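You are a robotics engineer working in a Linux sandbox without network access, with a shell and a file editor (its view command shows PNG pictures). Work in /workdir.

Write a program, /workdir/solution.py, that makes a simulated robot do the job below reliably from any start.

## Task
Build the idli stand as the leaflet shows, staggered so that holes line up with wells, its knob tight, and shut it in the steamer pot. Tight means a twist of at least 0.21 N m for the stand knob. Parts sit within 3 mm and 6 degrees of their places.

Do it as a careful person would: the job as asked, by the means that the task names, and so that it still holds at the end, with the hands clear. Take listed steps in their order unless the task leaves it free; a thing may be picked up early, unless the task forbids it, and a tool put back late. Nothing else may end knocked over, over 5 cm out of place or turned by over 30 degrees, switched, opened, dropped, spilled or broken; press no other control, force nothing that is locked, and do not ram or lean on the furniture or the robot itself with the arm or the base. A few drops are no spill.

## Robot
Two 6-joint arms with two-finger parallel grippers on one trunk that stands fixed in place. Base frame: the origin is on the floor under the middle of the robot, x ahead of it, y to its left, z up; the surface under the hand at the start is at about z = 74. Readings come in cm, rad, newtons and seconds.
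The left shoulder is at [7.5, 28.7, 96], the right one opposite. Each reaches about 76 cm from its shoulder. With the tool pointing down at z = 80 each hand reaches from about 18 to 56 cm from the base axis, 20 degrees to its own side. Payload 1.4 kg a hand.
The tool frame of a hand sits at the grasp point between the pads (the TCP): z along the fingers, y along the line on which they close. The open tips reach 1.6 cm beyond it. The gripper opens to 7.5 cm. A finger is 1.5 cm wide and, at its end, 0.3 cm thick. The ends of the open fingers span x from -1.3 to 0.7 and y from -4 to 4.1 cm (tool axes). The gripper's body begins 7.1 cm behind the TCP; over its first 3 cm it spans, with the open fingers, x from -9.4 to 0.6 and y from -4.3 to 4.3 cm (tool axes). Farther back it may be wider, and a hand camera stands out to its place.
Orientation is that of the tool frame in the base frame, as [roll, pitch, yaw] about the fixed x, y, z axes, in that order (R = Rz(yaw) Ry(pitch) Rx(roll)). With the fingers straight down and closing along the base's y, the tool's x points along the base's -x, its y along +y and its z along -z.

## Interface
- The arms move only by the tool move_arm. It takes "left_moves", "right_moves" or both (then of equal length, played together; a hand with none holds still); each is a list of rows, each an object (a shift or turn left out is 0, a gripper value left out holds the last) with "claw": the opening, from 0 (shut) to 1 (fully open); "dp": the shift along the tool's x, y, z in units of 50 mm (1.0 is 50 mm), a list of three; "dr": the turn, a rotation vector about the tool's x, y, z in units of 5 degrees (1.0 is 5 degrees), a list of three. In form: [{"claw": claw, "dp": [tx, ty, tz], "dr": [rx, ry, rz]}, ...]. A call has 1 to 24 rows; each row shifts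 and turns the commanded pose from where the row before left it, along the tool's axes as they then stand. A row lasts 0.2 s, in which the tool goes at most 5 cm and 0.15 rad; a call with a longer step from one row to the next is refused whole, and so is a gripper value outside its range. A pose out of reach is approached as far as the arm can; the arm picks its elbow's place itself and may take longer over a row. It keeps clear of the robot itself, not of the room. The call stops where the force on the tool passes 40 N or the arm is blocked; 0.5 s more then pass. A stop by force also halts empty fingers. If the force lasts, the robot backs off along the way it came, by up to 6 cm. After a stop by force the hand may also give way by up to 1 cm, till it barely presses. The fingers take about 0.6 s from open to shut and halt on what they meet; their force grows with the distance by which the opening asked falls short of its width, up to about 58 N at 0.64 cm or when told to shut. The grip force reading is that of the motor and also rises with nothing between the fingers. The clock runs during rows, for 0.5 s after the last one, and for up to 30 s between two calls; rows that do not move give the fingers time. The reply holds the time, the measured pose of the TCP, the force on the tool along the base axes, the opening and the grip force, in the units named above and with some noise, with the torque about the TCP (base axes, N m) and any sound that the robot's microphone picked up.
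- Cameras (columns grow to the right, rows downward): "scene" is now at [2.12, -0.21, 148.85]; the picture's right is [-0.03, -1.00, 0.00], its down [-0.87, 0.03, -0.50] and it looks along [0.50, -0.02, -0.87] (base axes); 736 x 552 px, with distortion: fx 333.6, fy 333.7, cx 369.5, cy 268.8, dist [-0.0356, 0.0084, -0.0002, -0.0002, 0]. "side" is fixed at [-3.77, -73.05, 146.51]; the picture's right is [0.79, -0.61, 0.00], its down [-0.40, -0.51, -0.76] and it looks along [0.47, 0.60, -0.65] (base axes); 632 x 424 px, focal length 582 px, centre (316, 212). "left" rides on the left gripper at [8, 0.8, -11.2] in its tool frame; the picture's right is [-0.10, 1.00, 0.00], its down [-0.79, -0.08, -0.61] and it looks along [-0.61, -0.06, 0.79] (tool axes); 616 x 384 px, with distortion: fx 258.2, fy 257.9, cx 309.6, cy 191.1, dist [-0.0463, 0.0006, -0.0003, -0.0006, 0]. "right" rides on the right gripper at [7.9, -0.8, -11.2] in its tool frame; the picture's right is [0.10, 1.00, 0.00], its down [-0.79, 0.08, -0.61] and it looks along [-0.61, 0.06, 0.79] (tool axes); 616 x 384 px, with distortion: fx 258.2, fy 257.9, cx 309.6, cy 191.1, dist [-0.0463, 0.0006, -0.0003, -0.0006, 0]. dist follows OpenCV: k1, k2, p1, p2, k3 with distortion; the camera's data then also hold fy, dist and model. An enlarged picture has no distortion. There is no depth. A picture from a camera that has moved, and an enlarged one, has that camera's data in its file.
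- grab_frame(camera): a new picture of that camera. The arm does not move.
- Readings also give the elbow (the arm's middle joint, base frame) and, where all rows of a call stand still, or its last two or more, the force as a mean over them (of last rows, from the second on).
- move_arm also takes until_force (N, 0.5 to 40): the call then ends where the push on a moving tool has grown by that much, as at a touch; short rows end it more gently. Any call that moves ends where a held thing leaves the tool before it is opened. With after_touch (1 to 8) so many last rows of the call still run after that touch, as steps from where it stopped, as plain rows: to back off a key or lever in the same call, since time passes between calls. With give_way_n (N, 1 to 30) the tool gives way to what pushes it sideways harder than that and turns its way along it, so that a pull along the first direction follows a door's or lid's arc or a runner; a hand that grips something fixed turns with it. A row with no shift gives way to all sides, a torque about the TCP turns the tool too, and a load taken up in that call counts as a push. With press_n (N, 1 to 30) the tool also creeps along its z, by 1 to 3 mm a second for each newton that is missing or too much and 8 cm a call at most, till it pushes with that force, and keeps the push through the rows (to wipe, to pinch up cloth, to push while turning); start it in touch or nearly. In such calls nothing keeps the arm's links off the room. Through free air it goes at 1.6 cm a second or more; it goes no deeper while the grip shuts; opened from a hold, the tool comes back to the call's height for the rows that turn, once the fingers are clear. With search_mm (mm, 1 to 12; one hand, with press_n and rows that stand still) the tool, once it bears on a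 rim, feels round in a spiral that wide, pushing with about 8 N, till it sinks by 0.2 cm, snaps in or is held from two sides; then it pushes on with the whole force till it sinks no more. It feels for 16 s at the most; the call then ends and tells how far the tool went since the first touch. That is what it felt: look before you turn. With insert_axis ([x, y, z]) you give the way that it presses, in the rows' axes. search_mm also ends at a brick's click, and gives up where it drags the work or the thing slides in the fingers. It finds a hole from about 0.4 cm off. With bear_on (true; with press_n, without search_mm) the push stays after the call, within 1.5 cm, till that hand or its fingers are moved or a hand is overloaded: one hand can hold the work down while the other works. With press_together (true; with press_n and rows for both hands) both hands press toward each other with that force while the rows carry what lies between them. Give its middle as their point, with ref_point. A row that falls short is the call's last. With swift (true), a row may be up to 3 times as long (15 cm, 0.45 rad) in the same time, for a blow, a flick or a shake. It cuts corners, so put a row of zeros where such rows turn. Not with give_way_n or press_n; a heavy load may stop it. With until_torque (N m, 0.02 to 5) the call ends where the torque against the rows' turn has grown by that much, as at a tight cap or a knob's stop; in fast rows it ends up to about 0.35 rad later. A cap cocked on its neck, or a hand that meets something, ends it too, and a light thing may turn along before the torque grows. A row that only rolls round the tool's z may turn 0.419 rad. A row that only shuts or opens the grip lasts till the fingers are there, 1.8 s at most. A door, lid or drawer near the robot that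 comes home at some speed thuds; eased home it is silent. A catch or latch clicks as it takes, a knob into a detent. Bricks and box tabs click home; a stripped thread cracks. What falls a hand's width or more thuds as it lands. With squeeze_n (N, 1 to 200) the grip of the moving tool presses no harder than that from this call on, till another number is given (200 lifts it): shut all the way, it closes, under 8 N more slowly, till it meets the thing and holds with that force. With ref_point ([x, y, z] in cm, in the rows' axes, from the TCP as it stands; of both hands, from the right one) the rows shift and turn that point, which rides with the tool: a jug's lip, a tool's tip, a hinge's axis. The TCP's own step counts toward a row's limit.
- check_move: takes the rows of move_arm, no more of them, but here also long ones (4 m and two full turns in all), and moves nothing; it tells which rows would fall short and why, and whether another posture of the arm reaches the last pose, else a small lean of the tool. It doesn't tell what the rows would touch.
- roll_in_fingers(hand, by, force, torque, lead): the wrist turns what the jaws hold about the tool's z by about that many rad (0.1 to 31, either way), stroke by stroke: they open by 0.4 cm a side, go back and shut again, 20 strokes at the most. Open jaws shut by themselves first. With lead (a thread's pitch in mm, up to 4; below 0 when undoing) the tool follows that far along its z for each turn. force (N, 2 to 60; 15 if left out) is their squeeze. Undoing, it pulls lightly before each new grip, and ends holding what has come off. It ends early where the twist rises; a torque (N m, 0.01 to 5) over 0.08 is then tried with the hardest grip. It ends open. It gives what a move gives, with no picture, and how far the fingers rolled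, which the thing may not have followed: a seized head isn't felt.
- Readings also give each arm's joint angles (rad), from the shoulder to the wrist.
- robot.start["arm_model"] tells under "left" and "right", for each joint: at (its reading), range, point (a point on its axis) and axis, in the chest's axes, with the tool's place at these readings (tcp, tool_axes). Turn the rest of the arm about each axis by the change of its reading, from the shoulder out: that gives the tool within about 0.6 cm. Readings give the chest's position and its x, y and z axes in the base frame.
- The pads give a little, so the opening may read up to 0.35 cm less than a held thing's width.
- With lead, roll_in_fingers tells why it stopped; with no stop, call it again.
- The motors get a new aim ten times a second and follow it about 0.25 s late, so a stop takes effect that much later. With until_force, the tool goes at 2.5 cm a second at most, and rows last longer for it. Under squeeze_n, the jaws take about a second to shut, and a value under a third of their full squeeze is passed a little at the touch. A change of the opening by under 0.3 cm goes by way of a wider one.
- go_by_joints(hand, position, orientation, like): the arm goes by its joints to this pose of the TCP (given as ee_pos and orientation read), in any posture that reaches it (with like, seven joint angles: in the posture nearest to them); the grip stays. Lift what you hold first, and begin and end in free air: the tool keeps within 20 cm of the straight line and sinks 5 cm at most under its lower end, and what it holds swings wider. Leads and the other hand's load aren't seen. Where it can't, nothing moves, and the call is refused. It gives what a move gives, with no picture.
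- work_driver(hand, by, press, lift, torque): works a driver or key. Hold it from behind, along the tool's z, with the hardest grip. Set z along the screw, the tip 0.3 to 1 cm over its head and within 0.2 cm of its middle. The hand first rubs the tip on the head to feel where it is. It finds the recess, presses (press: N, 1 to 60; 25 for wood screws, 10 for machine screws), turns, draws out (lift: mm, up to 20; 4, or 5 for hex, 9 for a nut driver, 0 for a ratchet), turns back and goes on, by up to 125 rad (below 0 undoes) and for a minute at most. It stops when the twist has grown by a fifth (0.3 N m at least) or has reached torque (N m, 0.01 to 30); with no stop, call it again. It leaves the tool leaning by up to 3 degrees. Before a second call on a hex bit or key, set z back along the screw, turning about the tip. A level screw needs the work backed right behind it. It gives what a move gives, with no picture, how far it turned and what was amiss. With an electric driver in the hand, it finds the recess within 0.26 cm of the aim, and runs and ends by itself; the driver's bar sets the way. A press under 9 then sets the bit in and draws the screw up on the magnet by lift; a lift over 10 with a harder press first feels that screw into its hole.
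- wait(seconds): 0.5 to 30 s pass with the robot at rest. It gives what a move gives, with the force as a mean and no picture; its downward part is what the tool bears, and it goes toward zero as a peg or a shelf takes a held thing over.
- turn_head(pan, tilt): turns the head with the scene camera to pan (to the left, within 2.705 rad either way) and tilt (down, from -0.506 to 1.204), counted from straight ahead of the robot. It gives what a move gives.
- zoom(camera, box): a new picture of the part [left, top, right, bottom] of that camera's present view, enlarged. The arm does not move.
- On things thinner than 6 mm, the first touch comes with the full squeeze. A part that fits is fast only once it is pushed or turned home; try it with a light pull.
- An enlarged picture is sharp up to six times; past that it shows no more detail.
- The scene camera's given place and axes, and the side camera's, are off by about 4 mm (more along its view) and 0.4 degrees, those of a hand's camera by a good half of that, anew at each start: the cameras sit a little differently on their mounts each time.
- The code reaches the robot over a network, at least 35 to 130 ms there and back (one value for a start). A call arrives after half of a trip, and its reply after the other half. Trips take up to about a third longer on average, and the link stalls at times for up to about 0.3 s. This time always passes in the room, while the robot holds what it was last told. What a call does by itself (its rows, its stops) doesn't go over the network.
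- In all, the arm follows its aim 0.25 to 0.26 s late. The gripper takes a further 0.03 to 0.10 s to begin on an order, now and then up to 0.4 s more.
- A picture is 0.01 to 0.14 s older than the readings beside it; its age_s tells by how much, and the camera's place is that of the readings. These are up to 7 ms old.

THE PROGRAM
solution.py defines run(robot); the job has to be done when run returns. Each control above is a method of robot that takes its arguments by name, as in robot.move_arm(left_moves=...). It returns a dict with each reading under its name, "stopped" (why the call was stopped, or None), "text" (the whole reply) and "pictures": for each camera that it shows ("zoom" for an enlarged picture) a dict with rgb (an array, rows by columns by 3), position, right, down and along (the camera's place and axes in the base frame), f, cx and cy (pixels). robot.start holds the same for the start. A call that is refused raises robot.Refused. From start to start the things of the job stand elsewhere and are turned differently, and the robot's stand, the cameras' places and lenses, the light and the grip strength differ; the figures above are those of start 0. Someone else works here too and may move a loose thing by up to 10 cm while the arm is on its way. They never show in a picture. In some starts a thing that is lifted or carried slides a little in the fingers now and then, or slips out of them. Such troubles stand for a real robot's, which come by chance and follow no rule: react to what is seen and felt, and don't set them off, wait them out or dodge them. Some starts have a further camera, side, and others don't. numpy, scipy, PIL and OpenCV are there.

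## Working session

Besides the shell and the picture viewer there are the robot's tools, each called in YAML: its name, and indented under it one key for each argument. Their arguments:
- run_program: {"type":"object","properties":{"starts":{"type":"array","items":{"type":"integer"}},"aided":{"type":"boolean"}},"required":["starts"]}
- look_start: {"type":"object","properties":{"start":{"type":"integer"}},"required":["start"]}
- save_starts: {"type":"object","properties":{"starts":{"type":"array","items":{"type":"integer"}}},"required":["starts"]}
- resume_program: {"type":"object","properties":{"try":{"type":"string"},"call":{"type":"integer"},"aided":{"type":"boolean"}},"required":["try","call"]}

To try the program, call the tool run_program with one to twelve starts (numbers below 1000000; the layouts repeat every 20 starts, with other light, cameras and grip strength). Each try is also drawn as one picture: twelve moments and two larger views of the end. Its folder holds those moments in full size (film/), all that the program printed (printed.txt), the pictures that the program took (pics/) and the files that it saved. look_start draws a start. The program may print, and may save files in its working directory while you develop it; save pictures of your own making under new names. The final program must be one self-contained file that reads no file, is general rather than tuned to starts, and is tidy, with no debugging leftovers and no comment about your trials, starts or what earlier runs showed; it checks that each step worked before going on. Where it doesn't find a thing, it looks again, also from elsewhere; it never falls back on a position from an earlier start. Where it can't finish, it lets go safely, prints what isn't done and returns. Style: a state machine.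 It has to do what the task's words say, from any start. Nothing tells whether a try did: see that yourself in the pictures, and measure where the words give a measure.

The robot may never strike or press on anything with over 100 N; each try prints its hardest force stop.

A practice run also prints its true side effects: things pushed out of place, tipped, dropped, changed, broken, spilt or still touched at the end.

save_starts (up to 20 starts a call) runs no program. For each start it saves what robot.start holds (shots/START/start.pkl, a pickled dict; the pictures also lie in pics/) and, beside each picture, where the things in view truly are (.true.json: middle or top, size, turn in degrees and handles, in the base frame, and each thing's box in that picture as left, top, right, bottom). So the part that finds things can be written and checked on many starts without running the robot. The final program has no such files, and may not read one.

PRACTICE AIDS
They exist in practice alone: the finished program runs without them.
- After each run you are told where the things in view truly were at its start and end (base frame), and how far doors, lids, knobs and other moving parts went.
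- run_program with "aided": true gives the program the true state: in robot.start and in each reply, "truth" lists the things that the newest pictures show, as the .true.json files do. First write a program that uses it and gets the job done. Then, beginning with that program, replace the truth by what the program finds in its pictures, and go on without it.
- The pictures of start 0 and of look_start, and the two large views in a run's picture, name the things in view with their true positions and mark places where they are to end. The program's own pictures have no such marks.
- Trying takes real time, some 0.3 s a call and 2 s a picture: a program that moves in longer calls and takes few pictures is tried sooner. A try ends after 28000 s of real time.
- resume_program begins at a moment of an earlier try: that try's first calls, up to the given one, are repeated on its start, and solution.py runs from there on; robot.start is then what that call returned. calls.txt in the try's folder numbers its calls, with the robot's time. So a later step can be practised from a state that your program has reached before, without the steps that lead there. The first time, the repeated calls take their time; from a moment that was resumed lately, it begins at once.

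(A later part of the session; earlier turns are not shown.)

```bash
cd /workdir && cat src/d_arm.py src/e_plan.py
```

```text
# ---------------------------------------------------------------- the arms

FULL_OPENING = 7.5
STIFFNESS = np.array([8000, 8000, 8000, 1000, 1000, 1000])  # N cm to the rad
STICTION = np.array([2.5, 5.5, 3.5, 4.3, 3.8, 3.5]) / 1000  # how far friction keeps a joint behind its command
TIP = np.array([0.7, 0.0, 1.6])  # between the fingers' foremost corners, in the TCP's frame

# Joint offsets, base shift, camera shift, camera turn and the give of four joints under gravity.
ERROR_MEAN = np.r_[np.zeros(15), np.array([0.2, 0.3, 0.5, 0.1]) * DEG]
ERROR_SIGMA = np.r_[np.array([0.7, 1, 1, 4, 3, 4]) * DEG, 1.5, 1, 1, [0.3] * 3,
                    [0.3 * DEG] * 3, np.array([0.2, 0.5, 0.4, 0.3]) * DEG]


class Arm:
    """One arm with its gripper and camera. Poses given to it are those of the fingers' tip.

    load is the thing that it holds, with its pose in the tip's frame; way_out is the pose to which
    it has to withdraw before it may go anywhere else.
    """

    def __init__(self, robot, side):
        self.robot, self.side = robot, side
        start = robot.start
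        axis = start["arm_model"][side]["point"][0]
        self.base = np.array([axis[0], axis[1], 0.0]) + start["chest position"]
        self.error = ERROR_MEAN.copy()
        self.take_readings(start)
        self.aim, self.goal = self.reading, self.pose
        self.trim = np.zeros(6)
        self.weight = 0.0
        self.load = self.way_out = None
        self.parked = self.adrift = self.shaking = False
        self.mount = self.reading.inverse() @ picture_pose(start["pictures"][side])
        self.lens = View(start["pictures"][side], Pose(np.zeros(3)))

    def take_readings(self, reply):
        turn = Rotation.from_euler("xyz", reply[self.side + "_orientation"])
        self.reading = Pose(reply[self.side + "_ee_pos"], turn.as_matrix())
        self.opening = reply[self.side + "_gripper_width"]
        self.angles = list(reply[self.side + "_joint angles"])
        self.torque = np.array(reply[self.side + "_wrist_torque"])
        self.stopped = reply["stopped"] or ("out of reach" if "out of reach" in reply["text"] else None)

    # From the motors' readings to true poses and back.

    @staticmethod
    def joint_errors(q, error):
        fore = q[1] + q[2]
        hand = np.sin(fore + q[3]) * np.cos(q[4])
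        elbow = 0.98 * np.sin(fore) - 0.24 * np.cos(fore) + 0.3 * hand
        loads = np.array([1.3 * np.sin(q[1]) + elbow, elbow, hand, np.sin(q[4])])
        return error[:6] + np.r_[0, loads * error[15:], 0]

    def true_tcp(self, reading, error):
        q = arm_joints(self.base, reading)
        return arm_frames(self.base + error[6:9], q + self.joint_errors(q, error))[-1]

    def true_mount(self, error):
        return self.mount.nudged(error[9:15])

    def camera_pose(self, reading, error):
        return self.true_tcp(reading, error) @ self.true_mount(error)

    def joints_for(self, pose):
        """The motors' angles that bring the tip to a pose."""
        q = arm_joints(self.base + self.error[6:9], pose @ Pose(-TIP))
        return q - self.joint_errors(q - self.error[:6], self.error)

    def margin(self, pose):
        """How far the nearest joint stays from its end at a pose; below 0 out of reach."""
        q = self.joints_for(pose)
        return min((q - JOINT_LOW).min(), (JOINT_HIGH - q).min())

    @property
    def pose(self):
        return self.true_tcp(self.reading, self.error) @ Pose(TIP)

    @property
    def eye(self):
        """The camera's pose in the tip's frame."""
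        return Pose(-TIP) @ self.true_mount(self.error)

    # Moving.

    def aim_for(self, pose, weight, ways=0.0):
        """The command for a pose, led by what the soft joints give to a weight and to friction.

        ways tells for each joint, from -1 to 1, which way it is turning.
        """
        q = self.joints_for(pose.nudged(self.trim))
        shoulder, elbow, pitch, wrist, tcp = arm_frames(self.base, q)
        hinges = [(shoulder, 1), (elbow, 1), (pitch, 1), (pitch, 0), (wrist, 2)]
        lift = [np.cross(frame.R[:, axis], tcp.apply(TIP) - frame.p)[2] for frame, axis in hinges]
        return arm_frames(self.base, q + ways * STICTION + weight * np.r_[0, lift] / STIFFNESS)[-1]

    def rows_through(self, aims):
        steps = [last.inverse() @ aim for last, aim in zip([self.aim] + aims, aims)]
        return [{"dp": (step.p / 5).tolist(), "dr": (to_rotvec(step.R) / (5 * DEG)).tolist()} for step in steps]

    def allows(self, poses):
        """Asks the robot whether the arm can pass through the poses."""
        rows = self.rows_through([self.aim_for(pose, self.weight) for pose in poses[::-len(poses) // 20][::-1]])
        return "fall short" not in self.robot.check_move(**{self.side + "_moves": rows})["text"]

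    def send(self, rows, **options):
        self.take_readings(self.robot.move_arm(**{self.side + "_moves": rows}, **options))
        self.parked, self.shaking = False, True
        lost = self.load if self.load and self.opening < max(self.load.kind.width - 0.9, 0.15) else None
        if lost:
            self.load, self.weight = None, 0.0
        if self.stopped:
            self.goal, self.trim, self.weight, self.adrift = self.pose, np.zeros(6), max(self.weight, 0.0), True
            self.aim = self.aim_for(self.goal, self.weight)
        if lost:
            raise Trouble(f"the {lost.kind.name} has slipped out of the fingers")
        if self.stopped and "until_torque" not in options:
            raise Trouble(f"the {self.side} arm was stopped: {self.stopped}")

    def realign(self):
        """After a stop the robot's own aim is not known; in free air this sets it anew."""
        angles = Rotation.from_matrix(self.aim.R).as_euler("xyz")
        self.take_readings(self.robot.go_by_joints(hand=self.side, position=self.aim.p.tolist(),
                                                   orientation=angles.tolist(), like=self.angles))
        self.adrift = False

    def follow(self, poses, opening=None, stride=4.8, **options):
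        """Passes through the poses, one to a row, or in more rows where the command's step exceeds the stride."""
        aims, angles, ways = [], arm_joints(self.base, self.reading), np.zeros(6)
        for pose in poses:
            before, angles = angles, self.joints_for(pose)
            ways = np.clip(ways + (angles - before) / 0.002, -1, 1)
            last = aims[-1] if aims else self.aim
            twist = self.aim_for(pose, self.weight, ways).twist_from(last)
            count = int(max(np.linalg.norm(twist[:3]) / stride, np.linalg.norm(twist[3:]) / 0.145)) + 1
            aims += [last.nudged(twist * (k + 1) / count) for k in range(count)]
        self.goal = poses[-1]
        for first in range(0, len(aims), 24):
            rows = self.rows_through(aims[first:first + 24])
            self.aim = aims[first:first + 24][-1]
            if opening is not None:
                rows[0]["claw"] = opening / FULL_OPENING
            self.send(rows, **options)
            if self.stopped:
                return

    def slide(self, to, speed=8.0, **options):
        """Goes straight to a pose, at a speed in cm a second."""
        twist = to.twist_from(self.goal)
        length = max(np.linalg.norm(twist[:3]), 25 * np.linalg.norm(twist[3:]))
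        count = int(length / (0.2 * speed)) + 1
        self.follow([self.goal.nudged(twist * (k + 1) / count) for k in range(count)], **options)

    @property
    def lag(self):
        """The twist from where the tip is to where it should be."""
        return self.goal.twist_from(self.pose)

    def turn_about(self, point, angle, step=8 * DEG, **options):
        """Swings the hand about the upright through a point."""
        angles = np.linspace(0, angle, int(abs(angle) / step) + 2)[1:]
        self.follow([Pose(point, rot_z(a)) @ self.goal.shifted(-point) for a in angles], **options)

    def settle(self, within=0.07, tries=4):
        """In free air, leads the command by what the joints fall short, till the tip is at its goal."""
        for _ in range(tries):
            miss = np.linalg.norm(self.lag[:3] * [1, 1, 0.5])
            if miss < within:
                break
            if miss > 2.5:
                raise Trouble(f"something holds the {self.side} arm back")
            self.trim = self.trim + (0.5 if miss < 0.25 else 0.9) * self.lag
            self.follow([self.goal] * 2)

    def sink(self, pose, heights):
        """Comes down through some heights over a pose, in free air up to the last, learning from each step."""
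        for height in heights:
            self.trim = self.trim + np.clip(0.4 * self.lag, -0.5, 0.5)
            self.slide(pose.shifted(height * UP), 5)

    def bear(self, weight):
        """Takes up a weight in newtons where the hand is; below 0 it presses down."""
        for step in np.linspace(self.weight, weight, int(np.ceil(abs(weight - self.weight) / 7.5)) + 1)[1:]:
            slight, self.weight = abs(step - self.weight) < 0.5, step
            if not slight:
                self.follow([self.goal], stride=0.8)

    def most_press(self, pose):
        """The hardest push at a pose whose command lies near enough not to be taken for a blocked arm."""
        slack = self.aim_for(pose, 0.0).p - self.aim_for(pose, -20.0).p
        return 20.0 * 10.5 / np.linalg.norm(slack)

    def grip(self, opening, **options):
        self.send([{"claw": opening / FULL_OPENING}, {}], **options)

    def release(self, opening):
        """Opens the fingers, if need be again after a stop."""
        self.load, self.weight = None, 0.0
        for _ in range(3):
            with contextlib.suppress(Trouble):
                self.follow([self.goal] * 3, opening)
            if self.opening > opening - 0.5:
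                return
        raise Trouble(f"the {self.side} fingers don't open")

    @property
    def load_pose(self):
        return self.pose @ self.load.pose

    def tip_for(self, pose):
        """The tip's pose that brings the load to a pose."""
        return pose @ self.load.pose.inverse()

    # Looking.

    def look(self, point, radius):
        """An enlarged view of a ball about a point, taken once the hand has come to rest."""
        if self.shaking:
            time.sleep(0.3)
            self.shaking = False
        self.lens.pose = self.camera_pose(self.reading, self.error)
        picture = take_picture(self.robot, self.side, self.lens, point, radius)
        self.reading = picture_pose(picture) @ self.mount.inverse()
        return View(picture, self.camera_pose(self.reading, self.error))

    def calibrate(self, sightings):
        """Fits the arm's errors to pairs of a reading and the camera's true pose."""
        noise = np.r_[[0.1] * 3, [0.15 * DEG] * 3]

        def misfit(error):
            misses = [self.camera_pose(reading, error).twist_from(seen) / noise for reading, seen in sightings]
            return np.r_[np.concatenate(misses), (error - ERROR_MEAN) / ERROR_SIGMA]

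        fit = least_squares(misfit, self.error, x_scale=ERROR_SIGMA, loss="soft_l1", f_scale=2.0)
        self.error = fit.x
        self.goal = self.true_tcp(self.aim, self.error) @ Pose(TIP)
        return np.abs(fit.fun[:6 * len(sightings)]).reshape(-1, 6).max(1)


def take_picture(robot, camera, lens, point=None, radius=None):
    if point is None:
        return robot.grab_frame(camera=camera)["pictures"][camera]
    half = np.clip(radius * lens.scale(point), lens.size[1] / 12, lens.size[1] / 2) * lens.size / lens.size[1]
    middle = np.clip(lens.project(point), half, lens.size - half)
    box = np.r_[middle - half, middle + half]
    return robot.zoom(camera=camera, box=[int(round(v)) for v in box])["pictures"]["zoom"]


class Head:
    """The scene camera; level is the correction that its given pose needs."""

    def __init__(self, robot):
        self.robot = robot
        self.level = Pose(np.zeros(3))
        self.lens = View(robot.start["pictures"]["scene"], picture_pose(robot.start["pictures"]["scene"]))

    def look(self, point=None, radius=None):
        picture = take_picture(self.robot, "scene", self.lens, point, radius)
        view = View(picture, self.level @ picture_pose(picture))
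        if point is None:
            self.lens = view
        return view

    def correct(self, by):
        self.level = by @ self.level
        self.lens.pose = by @ self.lens.pose


# ---------------------------------------------------------------- planning

PLATFORM_FRONT, PLATFORM_TOP = 16.5, 90.0
TILTS = np.array([-14, -4, 6, 16, 25, 33, 40, 47, 55, 63, 71]) * DEG
HEAVY_TILTS = np.array([6, 16, 25, 33, 40, 46, 49, 52]) * DEG  # beyond these the wrist gives too much
SWINGS = np.arange(-120, 121, 15) * DEG
HOVER = 3.0


def hand_balls(opening):
    """The hand as balls (x, y, z, radius) in the frame of the fingers' tip."""
    balls = []
    for depth in (0.2, 1.0, 2.0, 3.3, 5.0, 6.8, 8.7):
        radius = 0.15 + 0.11 * depth
        for x in np.linspace(-radius, radius - 1.0 - depth, 2 + int(depth / 2)):
            balls += [(x, side * (opening / 2 + radius), -depth, radius) for side in (-1, 1)]
    balls += [(x, y, -10.2, 1.7) for x in (-1.4, -3.8, -6.2, -8.6) for y in (-2.9, 0, 2.9)]
    balls += [(x, 0, -13.6, 1.3) for x in (-0.5, 1.5, 3.5, 5.5)]
    return np.array(balls + [(7.9, 0, -13.6, 2.2), (-5.1, 0, -14.5, 3.6), (-5.1, 0, -18.2, 4.5)])


def arm_balls(arm, pose, balls):
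    """Middles and radii of the balls of a hand at a pose, with those of its wrist and forearm."""
    _, elbow, pitch, _, _ = arm_frames(arm.base + arm.error[6:9], arm_joints(arm.base, pose @ Pose(-TIP)))
    middles = np.vstack([pose.apply(balls[:, :3]), np.linspace(pitch.p, elbow.p, 5)[:3]])
    return middles, np.r_[balls[:, 3], 5.5, 4.5, 4.5]


def share_in_sight(arm, pose, balls, marks, eye):
    """What share of some points an eye sees past the arm at a pose."""
    middles, radii = arm_balls(arm, pose, balls)
    rays = (eye - marks) / np.linalg.norm(eye - marks, axis=1, keepdims=True)
    misses = np.linalg.norm(np.cross(middles - marks[:, None], rays[:, None]), axis=2)
    return (misses > radii).all(1).mean()


def grasp_pose(point, azimuth, tilt):
    """The tip's pose that brings the pads round an upright axis, reaching down to a point on it."""
    back = 0.55 * (np.cos(tilt) - np.sin(tilt))
    return Pose(point - back * heading(azimuth) + max(-np.sin(tilt) - 0.1, 0) * UP, hand_axes(azimuth, tilt))


def rod_room(tilt):
    """How far an upright rod may stand up between the fingers before it meets the gripper's body."""
    return 7.8 / max(np.cos(tilt), 0.3) - 0.5


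def stance(arm, pose):
    """A pose as reach, bearing and height from the arm's base, swing against that bearing and tilt."""
    offset = pose.p - arm.base
    azimuth = bearing(pose.R[:, 1]) - np.pi / 2
    return np.array([flat(offset), bearing(offset), pose.p[2], wrap(azimuth - bearing(offset)),
                     np.arctan2(pose.R[:, 2] @ heading(azimuth), -pose.R[2, 2])])


def pose_at(arm, reach, direction, height, swing, tilt):
    return Pose(np.r_[(arm.base + reach * heading(direction))[:2], height], hand_axes(direction + swing, tilt))


class Room:
    """What stands in the way: upright cylinders (x, y, radius, top) and, behind them, a leaning wall."""

    def __init__(self, things, back):
        shoulders = [(6, y, 8.0, 101) for y in (-30, 30)]
        self.cylinders = np.array([part for thing in things for part in thing.cylinders()] + shoulders, float)
        self.back = back

    def gap(self, points, radii=0.0):
        """The least distance from the balls to anything."""
        out = flat(points[:, None, :2] - self.cylinders[:, :2]) - self.cylinders[:, 2]
        over = points[:, None, 2] - self.cylinders[:, 3]
        platform = np.column_stack([points[:, 0] - PLATFORM_FRONT, points[:, 2] - PLATFORM_TOP])
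        out, over = np.c_[out, platform[:, 0]], np.c_[over, platform[:, 1]]
        gaps = np.where((out > 0) & (over > 0), np.hypot(out, over), np.maximum(out, over)).min(1)
        wall = self.back + 0.3 * (points[:, 2] - TABLE) - points[:, 0]
        return (np.minimum(gaps, wall) - radii).min()

    def hides(self, point, eye):
        """Whether something broad stands between a point and an eye."""
        sight = np.linspace(point, point + (eye - point) * min(20 / (eye[2] - point[2]), 1), 50)[:, None]
        broad = self.cylinders[self.cylinders[:, 2] > 1.2]
        return ((flat(sight[..., :2] - broad[:, :2]) < broad[:, 2]) & (sight[..., 2] < broad[:, 3])).any()

    def clearance(self, arm, pose, balls, load=None):
        """The least gap of the arm at a pose and of its load, points in the tip's frame."""
        points, radii = arm_balls(arm, pose, balls)
        bulky = radii > 1.2
        floor = (points[bulky, 2] - radii[bulky]).min() - TABLE - 1.0
        gap = min(floor, self.gap(points, radii))
        return gap if load is None else min(gap, self.gap(pose.apply(load)))

    def cost(self, arm, poses, balls):
        """How awkward the worst of the poses is; infinite where one can't be taken."""
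        margin = min(arm.margin(pose) for pose in poses)
        if margin < 0.06:
            return np.inf
        gap = min(self.clearance(arm, pose, balls) for pose in poses)
        if gap < 0.15:
            return np.inf
        reach, _, _, swing, _ = stance(arm, poses[0])
        return (6 * max(0.35 - margin, 0) + 1.5 * max(1.6 - gap, 0) ** 2 + 0.25 * swing ** 2
                + 0.1 * max(reach - 54, 0))

    def route(self, arm, start, end, balls, load=None, speed=20.0):
        """Poses, one to a row, that lead clear of everything from one pose to another, or None."""
        first, last = stance(arm, start), stance(arm, end)
        needed = [min(self.clearance(arm, pose, balls, load) - 0.1, 2.0) for pose in (start, end)]
        usual = max(first[2], last[2], 93)
        heights = [usual] + sorted((94, 98, 103, 108, 112), key=lambda z: abs(z - usual - 2))
        for height, easing in itertools.product(heights, (0, 1, 2)):
            corners = [first, first.copy(), last.copy(), last]
            for corner in corners[1:3]:
                corner[2] = height
                if load is None:
                    corner[4] += np.clip(40 * DEG - corner[4], -12 * DEG * easing, 12 * DEG * easing)
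                corner[0] += np.clip(32 + 14 * corner[4] - corner[0], -4 * easing, 4 * easing)
            path = []
            for a, b in zip(corners, corners[1:]):
                count = int(np.ceil(np.linalg.norm((b - a) * [1, 40, 1, 15, 25]) / 1.5))
                path += [pose_at(arm, *(a + (b - a) * (k + 1) / count)) for k in range(count)]
            if all(arm.margin(pose) > 0.02 and self.clearance(arm, pose, balls, load) > min(
                    2.0, *(gap + 0.15 * flat(pose.p - tip.p) for gap, tip in zip(needed, (start, end))))
                   for pose in path[:-1]):
                return paced(path[:-1] + [end], start, speed)
        return None


def paced(path, start, speed):
    """Thins a path of small steps out to rows, starting and ending gently."""
    path = [start] + path
    steps = np.array([b.twist_from(a) for a, b in zip(path, path[1:])])
    lengths = np.maximum(np.linalg.norm(steps[:, :3], axis=1), 25 * np.linalg.norm(steps[:, 3:], axis=1))
    marks = np.r_[0, np.cumsum(lengths + 1e-6)]
    rows, done = [], 0.0
    while done < marks[-1]:
        done = min(done + min(0.2 * speed, 0.8 + 0.7 * done, 0.8 + 0.4 * (marks[-1] - done)), marks[-1])
        k = min(np.searchsorted(marks, done) - 1, len(steps) - 1)
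        rows.append(path[k].nudged(steps[k] * (done - marks[k]) / (marks[k + 1] - marks[k])))
    return rows


class Goal:
    """Where a carried thing may end: at the first of the points that the arm can serve.

    It comes straight down by rise, turned to one of the yaws. On a rod it is let go where the rod
    nears the gripper's body; then it may have to be given a twist. The head should see the marks.
    """

    def __init__(self, room, points, rise, yaws=None, rod_top=0.0, twist=0.0, marks=None, eye=None):
        self.room, self.points, self.rise, self.rod_top, self.twist = room, points, rise, rod_top, twist
        self.yaws, self.marks, self.eye = yaws, marks, eye

    def best(self, arm, load):
        """How awkward the best way is, and the poses in which the thing comes over its place and is let go."""
        tip, balls = load.pose.inverse(), hand_balls(load.kind.opening)
        for point in self.points:
            drop = max(self.rod_top - rod_room(np.arccos(-tip.R[2, 2])) - point[2] - tip.p[2], 0)
            radial = bearing(point - arm.base) + np.pi / 2 - bearing(tip.R[:, 1])
            ways = []
            for yaw in radial + SWINGS if self.yaws is None else self.yaws:
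                over, end = Pose(point + self.rise * UP, rot_z(yaw)), Pose(point + drop * UP, rot_z(yaw))
                poses = [end, over] + [Pose(point, rot_z(yaw + self.twist))] * bool(self.twist)
                cost = self.room.cost(arm, [pose @ tip for pose in poses], balls)
                if cost < np.inf and self.marks is not None:
                    cost += 8 * (1 - share_in_sight(arm, over @ tip, balls, self.marks, self.eye)) ** 2
                ways.append((cost + 0.4 * drop + 2 * max(drop - 3, 0), over, end))
            way = min(ways, key=lambda way: way[0])
            if way[0] < np.inf:
                return way
        return np.inf, None, None


def grasps(thing, arms, room, rod_top=0.0):
    """All ways to take a thing, as awkwardness, arm and pose; a rod through it may stand up to a height."""
    upright = thing.pose @ Pose(np.zeros(3), rot_z(-thing.pose.yaw))
    balls = hand_balls(thing.kind.opening)
    for arm, tilt, swing in itertools.product(arms, HEAVY_TILTS if thing.kind is BUILT_STAND else TILTS, SWINGS):
        if flat(thing.p - arm.base) < 75 and thing.p[2] + thing.kind.grip + rod_room(tilt) > rod_top:
            grasp = upright @ grasp_pose(thing.kind.grip * UP, bearing(thing.p - arm.base) + swing, tilt)
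            cost = room.cost(arm, [grasp, grasp.shifted(HOVER * UP)], balls)
            if cost < np.inf:
                yield cost, arm, grasp


class Stroke:
    """A clockwise turn of the knob: the hand grips at the azimuth first and swings by angle."""

    OPENING = KNOB.width + 2.2

    def __init__(self, arm, plate, tilt, first, angle):
        self.arm, self.plate, self.tilt, self.first, self.angle = arm, plate, tilt, first, angle

    def grasp(self, share=0.0):
        """The tip's pose when a share of the stroke is done."""
        point = self.plate.p + (HUB_HEIGHT + THREAD_LENGTH / 2 + KNOB.grip) * UP
        return grasp_pose(point, self.first - share * self.angle, self.tilt)

    @classmethod
    def best(cls, arms, scene):
        """The longest stroke that shows in the plate's wells when the stand turns along, or None."""
        plate, room, balls = scene.top_plate, scene.room(scene.stack), hand_balls(cls.OPENING)
        for angle, tilt, arm in itertools.product(np.array([180, 160, 150, 90, 75, 60, 45]) * DEG, TILTS[2:7],
                                                  sorted(arms, key=lambda arm: flat(plate.p - arm.base))):
            stroke = cls(arm, plate, tilt, bearing(plate.p - arm.base) + angle / 2, angle)
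            poses = [stroke.grasp(share) for share in np.linspace(0, 1, 13)] + [stroke.grasp(0.5).shifted(HOVER * UP)]
            if all(arm.margin(pose) > 0.14 and room.clearance(arm, pose, balls) > 1 for pose in poses):
                return stroke
        return None


def calibration_views(arm, scene):
    """Seven postures, as unlike as can be, from which a hand's camera sees the plates; with the point to look at."""
    middles, room, balls = np.array([plate.p for plate in scene.plates]), scene.room(), hand_balls(FULL_OPENING)
    views, postures = [], []
    for x, y, swing, tilt in itertools.product(range(24, 57, 8), range(-12, 45, 8), (-30, 0, 30), (0, 20, 40)):
        point = np.array([x, y, 95.0])
        pose = Pose(point, hand_axes(bearing(middles.mean(0) - point) + swing * DEG, tilt * DEG))
        local = (pose @ arm.eye).local(middles)
        across, down = local[:, :2].T / np.maximum(local[:, 2], 0.1)
        in_view = (np.abs(across) < 1) & (down > -0.65) & (down < -0.2)
        if (in_view.sum() >= 2 and flat(point - arm.base) > 26 and abs(stance(arm, pose)[3]) < 1.6
                and arm.margin(pose) > 0.3 and room.clearance(arm, pose, balls) > 4):
            views.append((pose, middles[in_view].mean(0)))
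            postures.append(arm.joints_for(pose) * [2, 2, 1, 1, 2, 1])
    if len(views) < 7:
        raise Trouble(f"the {arm.side} hand's camera can't be brought to see the plates")
    postures = np.array(postures)
    chosen = [np.argmin(np.linalg.norm(postures - postures.mean(0), axis=1))]
    while len(chosen) < 7:
        chosen.append(np.argmax(np.linalg.norm(postures[:, None] - postures[chosen], axis=2).min(1)))
    return [views[k] for k in sorted(chosen, key=lambda k: postures[k, 5])]


def lookouts(arm, room):
    """Poses from which a hand's camera looks down on its half of the table, as steeply as the arm can."""
    inward, balls = -np.sign(arm.base[1]), hand_balls(FULL_OPENING)
    for reach, direction in [(50, 45), (48, 20), (46, -25), (30, -20), (30, 10), (34, 45)]:
        poses = (pose_at(arm, reach, inward * direction * DEG, 98, 0, tilt) for tilt in TILTS)
        yield from itertools.islice((pose for pose in poses if room.cost(arm, [pose], balls) < 1), 1)
```

```bash
cd /workdir && cat src/f_scene.py
```

```text
# ---------------------------------------------------------------- the scene

def spacer_at(view, guess, sigma):
    """A spacer near a guess, known by its bright ring, or None."""
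    pose, share = SPACER.outline.fit(view, guess, sigma, 0.5)
    return Thing(SPACER, pose) if share > 0.65 and view.darkness(pose.p + 1.97 * UP, 1.1, 0.58) > 0.05 else None


def lying_spacer_at(view, guess, sigma):
    """A spacer on its side near a guess, known by its outline and the bright stripe along it, or None."""
    pose, share = LYING_SPACER.outline.fit(view, guess, sigma, 1.6)
    eye = pose.local(view.pose.p)
    angles = np.arctan2(eye[1], eye[2]) + np.linspace(-1.1, 1.1, 11)
    skin = [[x, 0.78 * np.sin(angle), 0.78 * np.cos(angle)] for angle in angles for x in np.linspace(-0.7, 0.7, 7)]
    greys = view.grey(pose.apply(skin)).reshape(11, 7) + 10
    across = greys.mean(1)
    stripe = 1 - across[[0, -1]].max() / across.max() - 2 * (greys / across[:, None]).std()
    return Thing(LYING_SPACER, pose) if share > 0.4 and stripe > 0.15 else None


def knob_at(view, guess, sigma):
    """The knob near a guess, known by its outline, its dark rim and the colourless gloss on its top, or None."""
    pose, share = KNOB.outline.fit(view, guess, sigma, 0.5)
    _, pixels, normals = KNOB.outline.in_picture(view, pose)
    outward = normals * np.sign(((pixels - pixels.mean(0)) * normals).sum(1))[:, None] * view.scale(pose.p)
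    rim, ground = (view.sample((pixels + step * outward)[None])[0].mean(1) + 1 for step in (-0.25, 0.3))
    top = view.sample(view.project(np.vstack([pose.p + ring(r, 3.1) for r in (0.3, 0.6, 0.9)]))[None])[0] + 1
    rim, gloss = np.median(rim), np.percentile(top.mean(1), 90)
    dark, glossy = 1 - rim / max(gloss, np.percentile(ground, 80)), 1 - rim / gloss
    return Thing(KNOB, pose) if share + dark + glossy / 2 - np.ptp(top.mean(0)) / top.mean() > 1.15 else None


class Scene:
    """What the head's camera finds on the table while the arms are out of its way.

    Before the camera has been levelled, heights are left loose.
    """

    def __init__(self, head, back=None):
        self.back, self.eye = back or 75.0, head.lens.pose.p
        self.sigma = deviations(0.4, 0.015, 0.002) if back else deviations(1.0, 1.0, 0.02)
        self.pot = self.lid = self.stand = self.top_plate = self.top_knob = self.knob = None
        self.plates, self.spacers, self.handles = [], [], []
        self.tiers, self.top_spacer, self.covered = 0, False, False
        self.gather(head, [(np.array([41, y, TABLE + 1]), radius)
                           for y, radius in [(0, 100), (-38, 25), (-4, 25), (30, 25)]])
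        self.overviews = self.chart.views[:1]

    def gather(self, camera, balls):
        """Adds what is still missing from a camera's pictures of some balls, each a middle and a radius."""
        self.camera, self.views = camera, []
        self.chart = Chart([camera.look(*ball) for ball in balls])
        if not self.pot:
            self.find_pot()
        self.find_plates()
        if not self.stand:
            self.find_stand()
        if not self.lid:
            self.find_lid()
        self.find_small_parts()

    def close(self, point, radius):
        """An enlarged picture of a ball about a point; one that is at hand will do."""
        for view in self.views:
            if view.inside(view.project(point), radius * view.scale(point)):
                return view
        self.views.append(self.camera.look(point, radius))
        return self.views[-1]

    def candidates(self, radii, heights, least, most):
        """The middles of level rings that show at any of the heights, the clearest first.

        Those that are hidden by a thing that has been found, or stand where it does, are passed
        over; only a plate may be in the pot.
        """
        shrink, apart = (1, 2) if min(radii) < 1 else (2, 2 + max(radii) / 3)
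        peaks = [(score, foot + height * UP) for height in heights
                 for score, foot in self.chart.peaks(self.chart.rings(radii, height, shrink), height, least, apart)
                 if PLATFORM_FRONT < foot[0] < self.back and abs(foot[1]) < 70]

        def in_the_open(middle):
            others = [thing for thing in self.things if middle[2] < TABLE + 12 or thing.kind not in (POT, POT_HANDLE)]
            return not Room(others, self.back).hides(middle + 0.1 * UP, self.chart.eye) and all(
                flat(middle - thing.p) > (1.8 if thing.kind is STAND else max(thing.kind.radius - 2, 1.5))
                for thing in others)

        middles = [middle for _, middle in sorted(peaks, key=lambda peak: -peak[0])[:80]]
        return itertools.islice(filter(in_the_open, middles), most)

    def find_pot(self):
        for middle in self.candidates([8.72, 9.07], [15.44], 0.3, 3):
            view = self.close(middle, 12.5)
            pose, share = POT.outline.fit(view, Pose(middle - 15.44 * UP), self.sigma, 0.6)
            cover = self.lid_at(Pose(middle + (LID_SEAT - 15.44) * UP))
            if cover:
                self.lid, self.covered = cover, True
            if cover or share > 0.45:
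                self.pot = Thing(POT, pose)
                self.find_handles(view)
                return

    def find_handles(self, view):
        """Looks for the dark bar of the nearer handle; where none shows, one is assumed all round."""
        angles = bearing(view.pose.p - self.pot.p) + np.arange(-90, 90, 3) * DEG
        bar = np.array([[0, y, 0] for y in np.linspace(-1.5, 1.5, 7)])

        def contrast(angle):
            on, inside, outside = (view.grey(Pose(self.pot.p + 12.9 * UP, rot_z(angle)).apply(bar + [radius, 0, 0]))
                                   for radius in (11.5, 10.3, 12.7))
            return np.mean(1 - (on + 5) / (np.minimum(inside, outside) + 5))

        best = max(angles, key=contrast)
        turns = [0, np.pi] if contrast(best) > 0.25 else np.arange(12) * np.pi / 6
        self.handles = [Thing(POT_HANDLE, Pose(self.pot.p + 9.8 * heading(best + turn + side)))
                        for turn in turns for side in (-0.2, 0.2)]

    def lid_at(self, guess):
        view = self.close(guess.apply(3 * UP), 11)
        pose, share = LID.outline.fit(view, guess, np.maximum(self.sigma, deviations(0, 0.3, 0.04)), 0.8)
        return Thing(LID, pose) if share > 0.5 and view.darkness(pose.apply(7.0 * UP), 1.0, 3.0) > 0.4 else None

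    def find_lid(self):
        for middle in self.candidates([9.05], [0.9], 0.35, 4):
            self.lid = self.lid_at(Pose(middle - 0.9 * UP))
            if self.lid:
                return

    def plate_at(self, guess):
        pose, share = PLATE.outline.fit(self.close(guess.p, 8.5), guess, deviations(1, 1, 0.03, 0.1), 0.6)
        return Thing(PLATE, pose) if share > 0.55 else None

    def find_plates(self):
        heights = np.r_[TRAY_FLOOR + WELL_DEPTH, plate_height(np.arange(TIERS) + 1)] + 0.1
        for middle in self.candidates([7.55], heights, 0.5, 8):
            self.plates += filter(None, [self.plate_at(Pose(middle - 0.1 * UP))])

    def find_fallen(self, fallen):
        """Looks round where a plate or the lid fell for it leaning on something, the lid also on the pot."""
        kind, leads = fallen.kind, []
        if not {PLATE: len(self.plates) + self.tiers < TIERS, LID: not self.lid}.get(kind):
            return
        for height, span in [(0.4, 14)] + [(POT_RIM - 1, 7)] * (kind is LID):
            middle = np.r_[fallen.p[:2], TABLE + height]
            view = self.close(middle + 3 * UP, span + 10)
            leads += [LEANING_RIM[kind].fit(view, Pose(middle + [x, y, 0]), deviations(5, 0.5, 0.15), 4.5)
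                      for x, y in itertools.product(range(-span, span + 1, 7), repeat=2)]
        fresh = [pose for pose, _ in sorted(leads, key=lambda lead: -lead[1])
                 if all(np.linalg.norm(pose.p - thing.p) > 4 for thing in self.things if thing.kind is kind)]
        found = next(filter(None, map(self.lid_at if kind is LID else self.plate_at, fresh[:5])), None)
        if found and kind is PLATE:
            self.plates.append(found)
        elif found:
            self.lid, self.covered = found, found.p[2] > TABLE + 12
            self.pot = self.pot or Thing(POT, Pose(np.r_[found.p[:2], TABLE]))

    def find_stand(self):
        """Finds the stand by its foot or by its top plate, and what else is on its rod."""
        for middle in self.candidates([5.41], [0.33], 0.6, 2):
            pose, share = STAND.outline.fit(self.close(middle + 7 * UP, 10), Pose(middle - 0.33 * UP), self.sigma, 0.6)
            if share > 0.6:
                self.stand = Thing(STAND, pose)
                break
        level = [plate for plate in self.plates if plate.pose.lean < 5 * DEG]
        highest = max(level, key=lambda plate: plate.p[2], default=None)
        if not self.stand and highest and highest.p[2] > TABLE + plate_height(1) - 1:
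            self.plates.remove(highest)
            floor = TABLE + POT_FLOOR * bool(self.pot and flat(highest.p - self.pot.p) < 3)
            self.tiers = int(np.clip(round((highest.p[2] - floor - plate_height(0)) / TIER), 1, TIERS))
            sight = highest.p - self.chart.eye
            middle = highest.p + sight * (floor + plate_height(self.tiers) - highest.p[2]) / sight[2]
            self.top_plate, self.stand = highest, Thing(STAND, Pose([middle[0], middle[1], floor]))
        if not self.stand:
            return
        seat = self.stand.p + (COLLAR_TOP + self.tiers * TIER) * UP
        view = self.close(seat + 2 * UP, 4)
        if self.tiers < TIERS:
            sleeve, bare = (outline.fit(view, Pose(seat), deviations(0.05, 0.03, 0.002), 0.1)[1]
                            for outline in (THREADED_SPACER, BARE_SEAT))
            self.top_spacer = sleeve > bare
        else:
            self.top_knob = knob_at(view, Pose(seat + THREAD_LENGTH / 2 * UP), deviations(0.05, 0.4, 0.002))

    def find_small_parts(self):
        def found(test, radii, height, origin, least):
            for middle in self.candidates(radii, [height], least, 12 if test is lying_spacer_at else 8):
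                guess = Pose(np.r_[middle[:2], TABLE + TRAY_FLOOR / 2 + origin])
                yield from filter(None, [test(self.close(middle, 3.5), guess, deviations(0.5, 0.02, 0.002, 0.1))])

        if not (self.knob or self.top_knob):
            self.knob = next(found(knob_at, [1.45], 2.9, 0, 0.4), None)
        for spacers in (found(spacer_at, [0.77, 0.39], 1.9, 0, 0.5),
                        found(lying_spacer_at, [0.8, 0.95, 1.1], 0.9, 0.76, 0.28)):
            for spacer in itertools.islice(spacers, max(TIERS - self.tiers - self.top_spacer - len(self.spacers), 0)):
                self.spacers.append(spacer)

    @property
    def things(self):
        single = [self.pot, self.lid, self.stand, self.top_plate, self.top_knob, self.knob]
        return [thing for thing in single if thing] + self.plates + self.spacers + self.handles

    @property
    def potted(self):
        return bool(self.stand and self.pot and flat(self.stand.p - self.pot.p) < 3)

    @property
    def small_parts(self):
        return self.spacers + ([self.knob] if self.knob else [])

    @property
    def lacks_small_parts(self):
        return len(self.spacers) + self.tiers + self.top_spacer < TIERS or not (self.knob or self.top_knob)

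    @property
    def stack(self):
        """The stand and what is on it."""
        return [thing for thing in (self.stand, self.top_plate, self.top_knob) if thing]

    @property
    def built_stand(self):
        return Thing(BUILT_STAND, Pose(self.stand.p + KNOB_SEAT * UP, rot_z(self.top_plate.pose.yaw)))

    def room(self, without=(), added=()):
        return Room([thing for thing in self.things if thing not in without] + list(added), self.back)

    def levelling(self):
        """The correction of the head's pose that lays the plates, the stand and the pot level at their heights."""
        marks = [(plate, TABLE + TRAY_FLOOR + WELL_DEPTH, 0.06, 0.3 * DEG) for plate in self.plates]
        marks += [(self.stand, TABLE, 0.12, 1.0), (self.pot, TABLE, 0.08, 1.0)]

        def correction(x):
            return Pose(self.eye + x[2] * UP, from_rotvec([x[0], x[1], 0])) @ Pose(-self.eye)

        def misfit(x):
            poses = [correction(x) @ thing.pose for thing, _, _, _ in marks]
            return np.concatenate([x[:2] / (0.5 * DEG)] + [
                np.r_[(pose.p[2] - height) / noise, pose.R[:2, 2] / wobble]
                for pose, (_, height, noise, wobble) in zip(poses, marks)])

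        return correction(least_squares(misfit, np.zeros(3), loss="soft_l1").x)

    def handy_spots(self, thing, others, arms, sliding=False):
        """Where on the bare table a thing would be out of the way, in sight and in reach, the best first.

        For sliding, the straight way there has to be bare as well.
        """
        kind, small = thing.kind, thing.kind.small
        footprint = kind.hull[kind.hull[:, 2].argmin()]
        seeds = [one.p + ring(one.kind.radius + 2.5, 0, 36) for one in (self.stand, self.lid, thing) if one]
        bare = np.any([Chart([view]).bare_table(seeds) for view in self.overviews], axis=0)
        places = Chart.CORNER + (2 * np.moveaxis(np.indices(bare.shape), 0, -1) + 0.5) * Chart.CELL
        if not small:
            bare |= flat(places - thing.p[:2]) < kind.radius + 2
        _, flaws, stats, _ = cv2.connectedComponentsWithStats((~bare).astype(np.uint8))
        bare |= stats[flaws, cv2.CC_STAT_AREA] * (2 * Chart.CELL) ** 2 < (2 if small else 10)
        bare &= (places[..., 0] < self.back) & (places[..., 0] > PLATFORM_FRONT)
        space = cv2.distanceTransform(bare.astype(np.uint8), cv2.DIST_L2, 5)[::5, ::5] * 2 * Chart.CELL
        roomy = space > flat(footprint) + (1.5 if small else 0.2)
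        spots, space = np.c_[places[::5, ::5][roomy], np.full(roomy.sum(), TABLE - footprint[2])], space[roomy]

        def spread(kind):
            return PLATE_RADIUS if kind is STAND else kind.radius

        moved = flat(spots - thing.p)
        reaches = np.array([flat(spots - arm.base) for arm in arms])
        beyond = (reaches.max(0) if kind is STAND else reaches.min(0)) - (43 if kind is BUILT_STAND else 52)
        cost = (0.1 * moved + np.maximum(28 - spots[:, 0], 0) + 0.5 * np.maximum(beyond, 0)
                + np.maximum(flat(footprint) + 2.5 - space, 0))
        for other in others:
            gap = flat(spots - other.p) - spread(kind) - spread(other.kind)
            wish = 5.0 if small or other.kind.small else 2.5
            cost += np.where(gap < 1.0, np.inf, 2 * np.maximum(wish - gap, 0))
        if small and self.stand:
            tower = Room([Thing(PLATE, Pose(self.stand.p + ROD_TOP * UP))], self.back)
            cost += [10 * tower.hides(spot, self.eye) for spot in spots]
        if sliding and np.isfinite(cost).any():
            free = cKDTree(spots[np.isfinite(cost)])
            for share in (0.25, 0.5, 0.75):
                cost[free.query(thing.p + share * (spots - thing.p))[0] > 0.9] = np.inf
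        cost[moved < (10 if kind is LID and self.lacks_small_parts else 3)] = np.inf
        return [spots[k] for k in np.argsort(cost)[:30:4] if cost[k] < np.inf]
```

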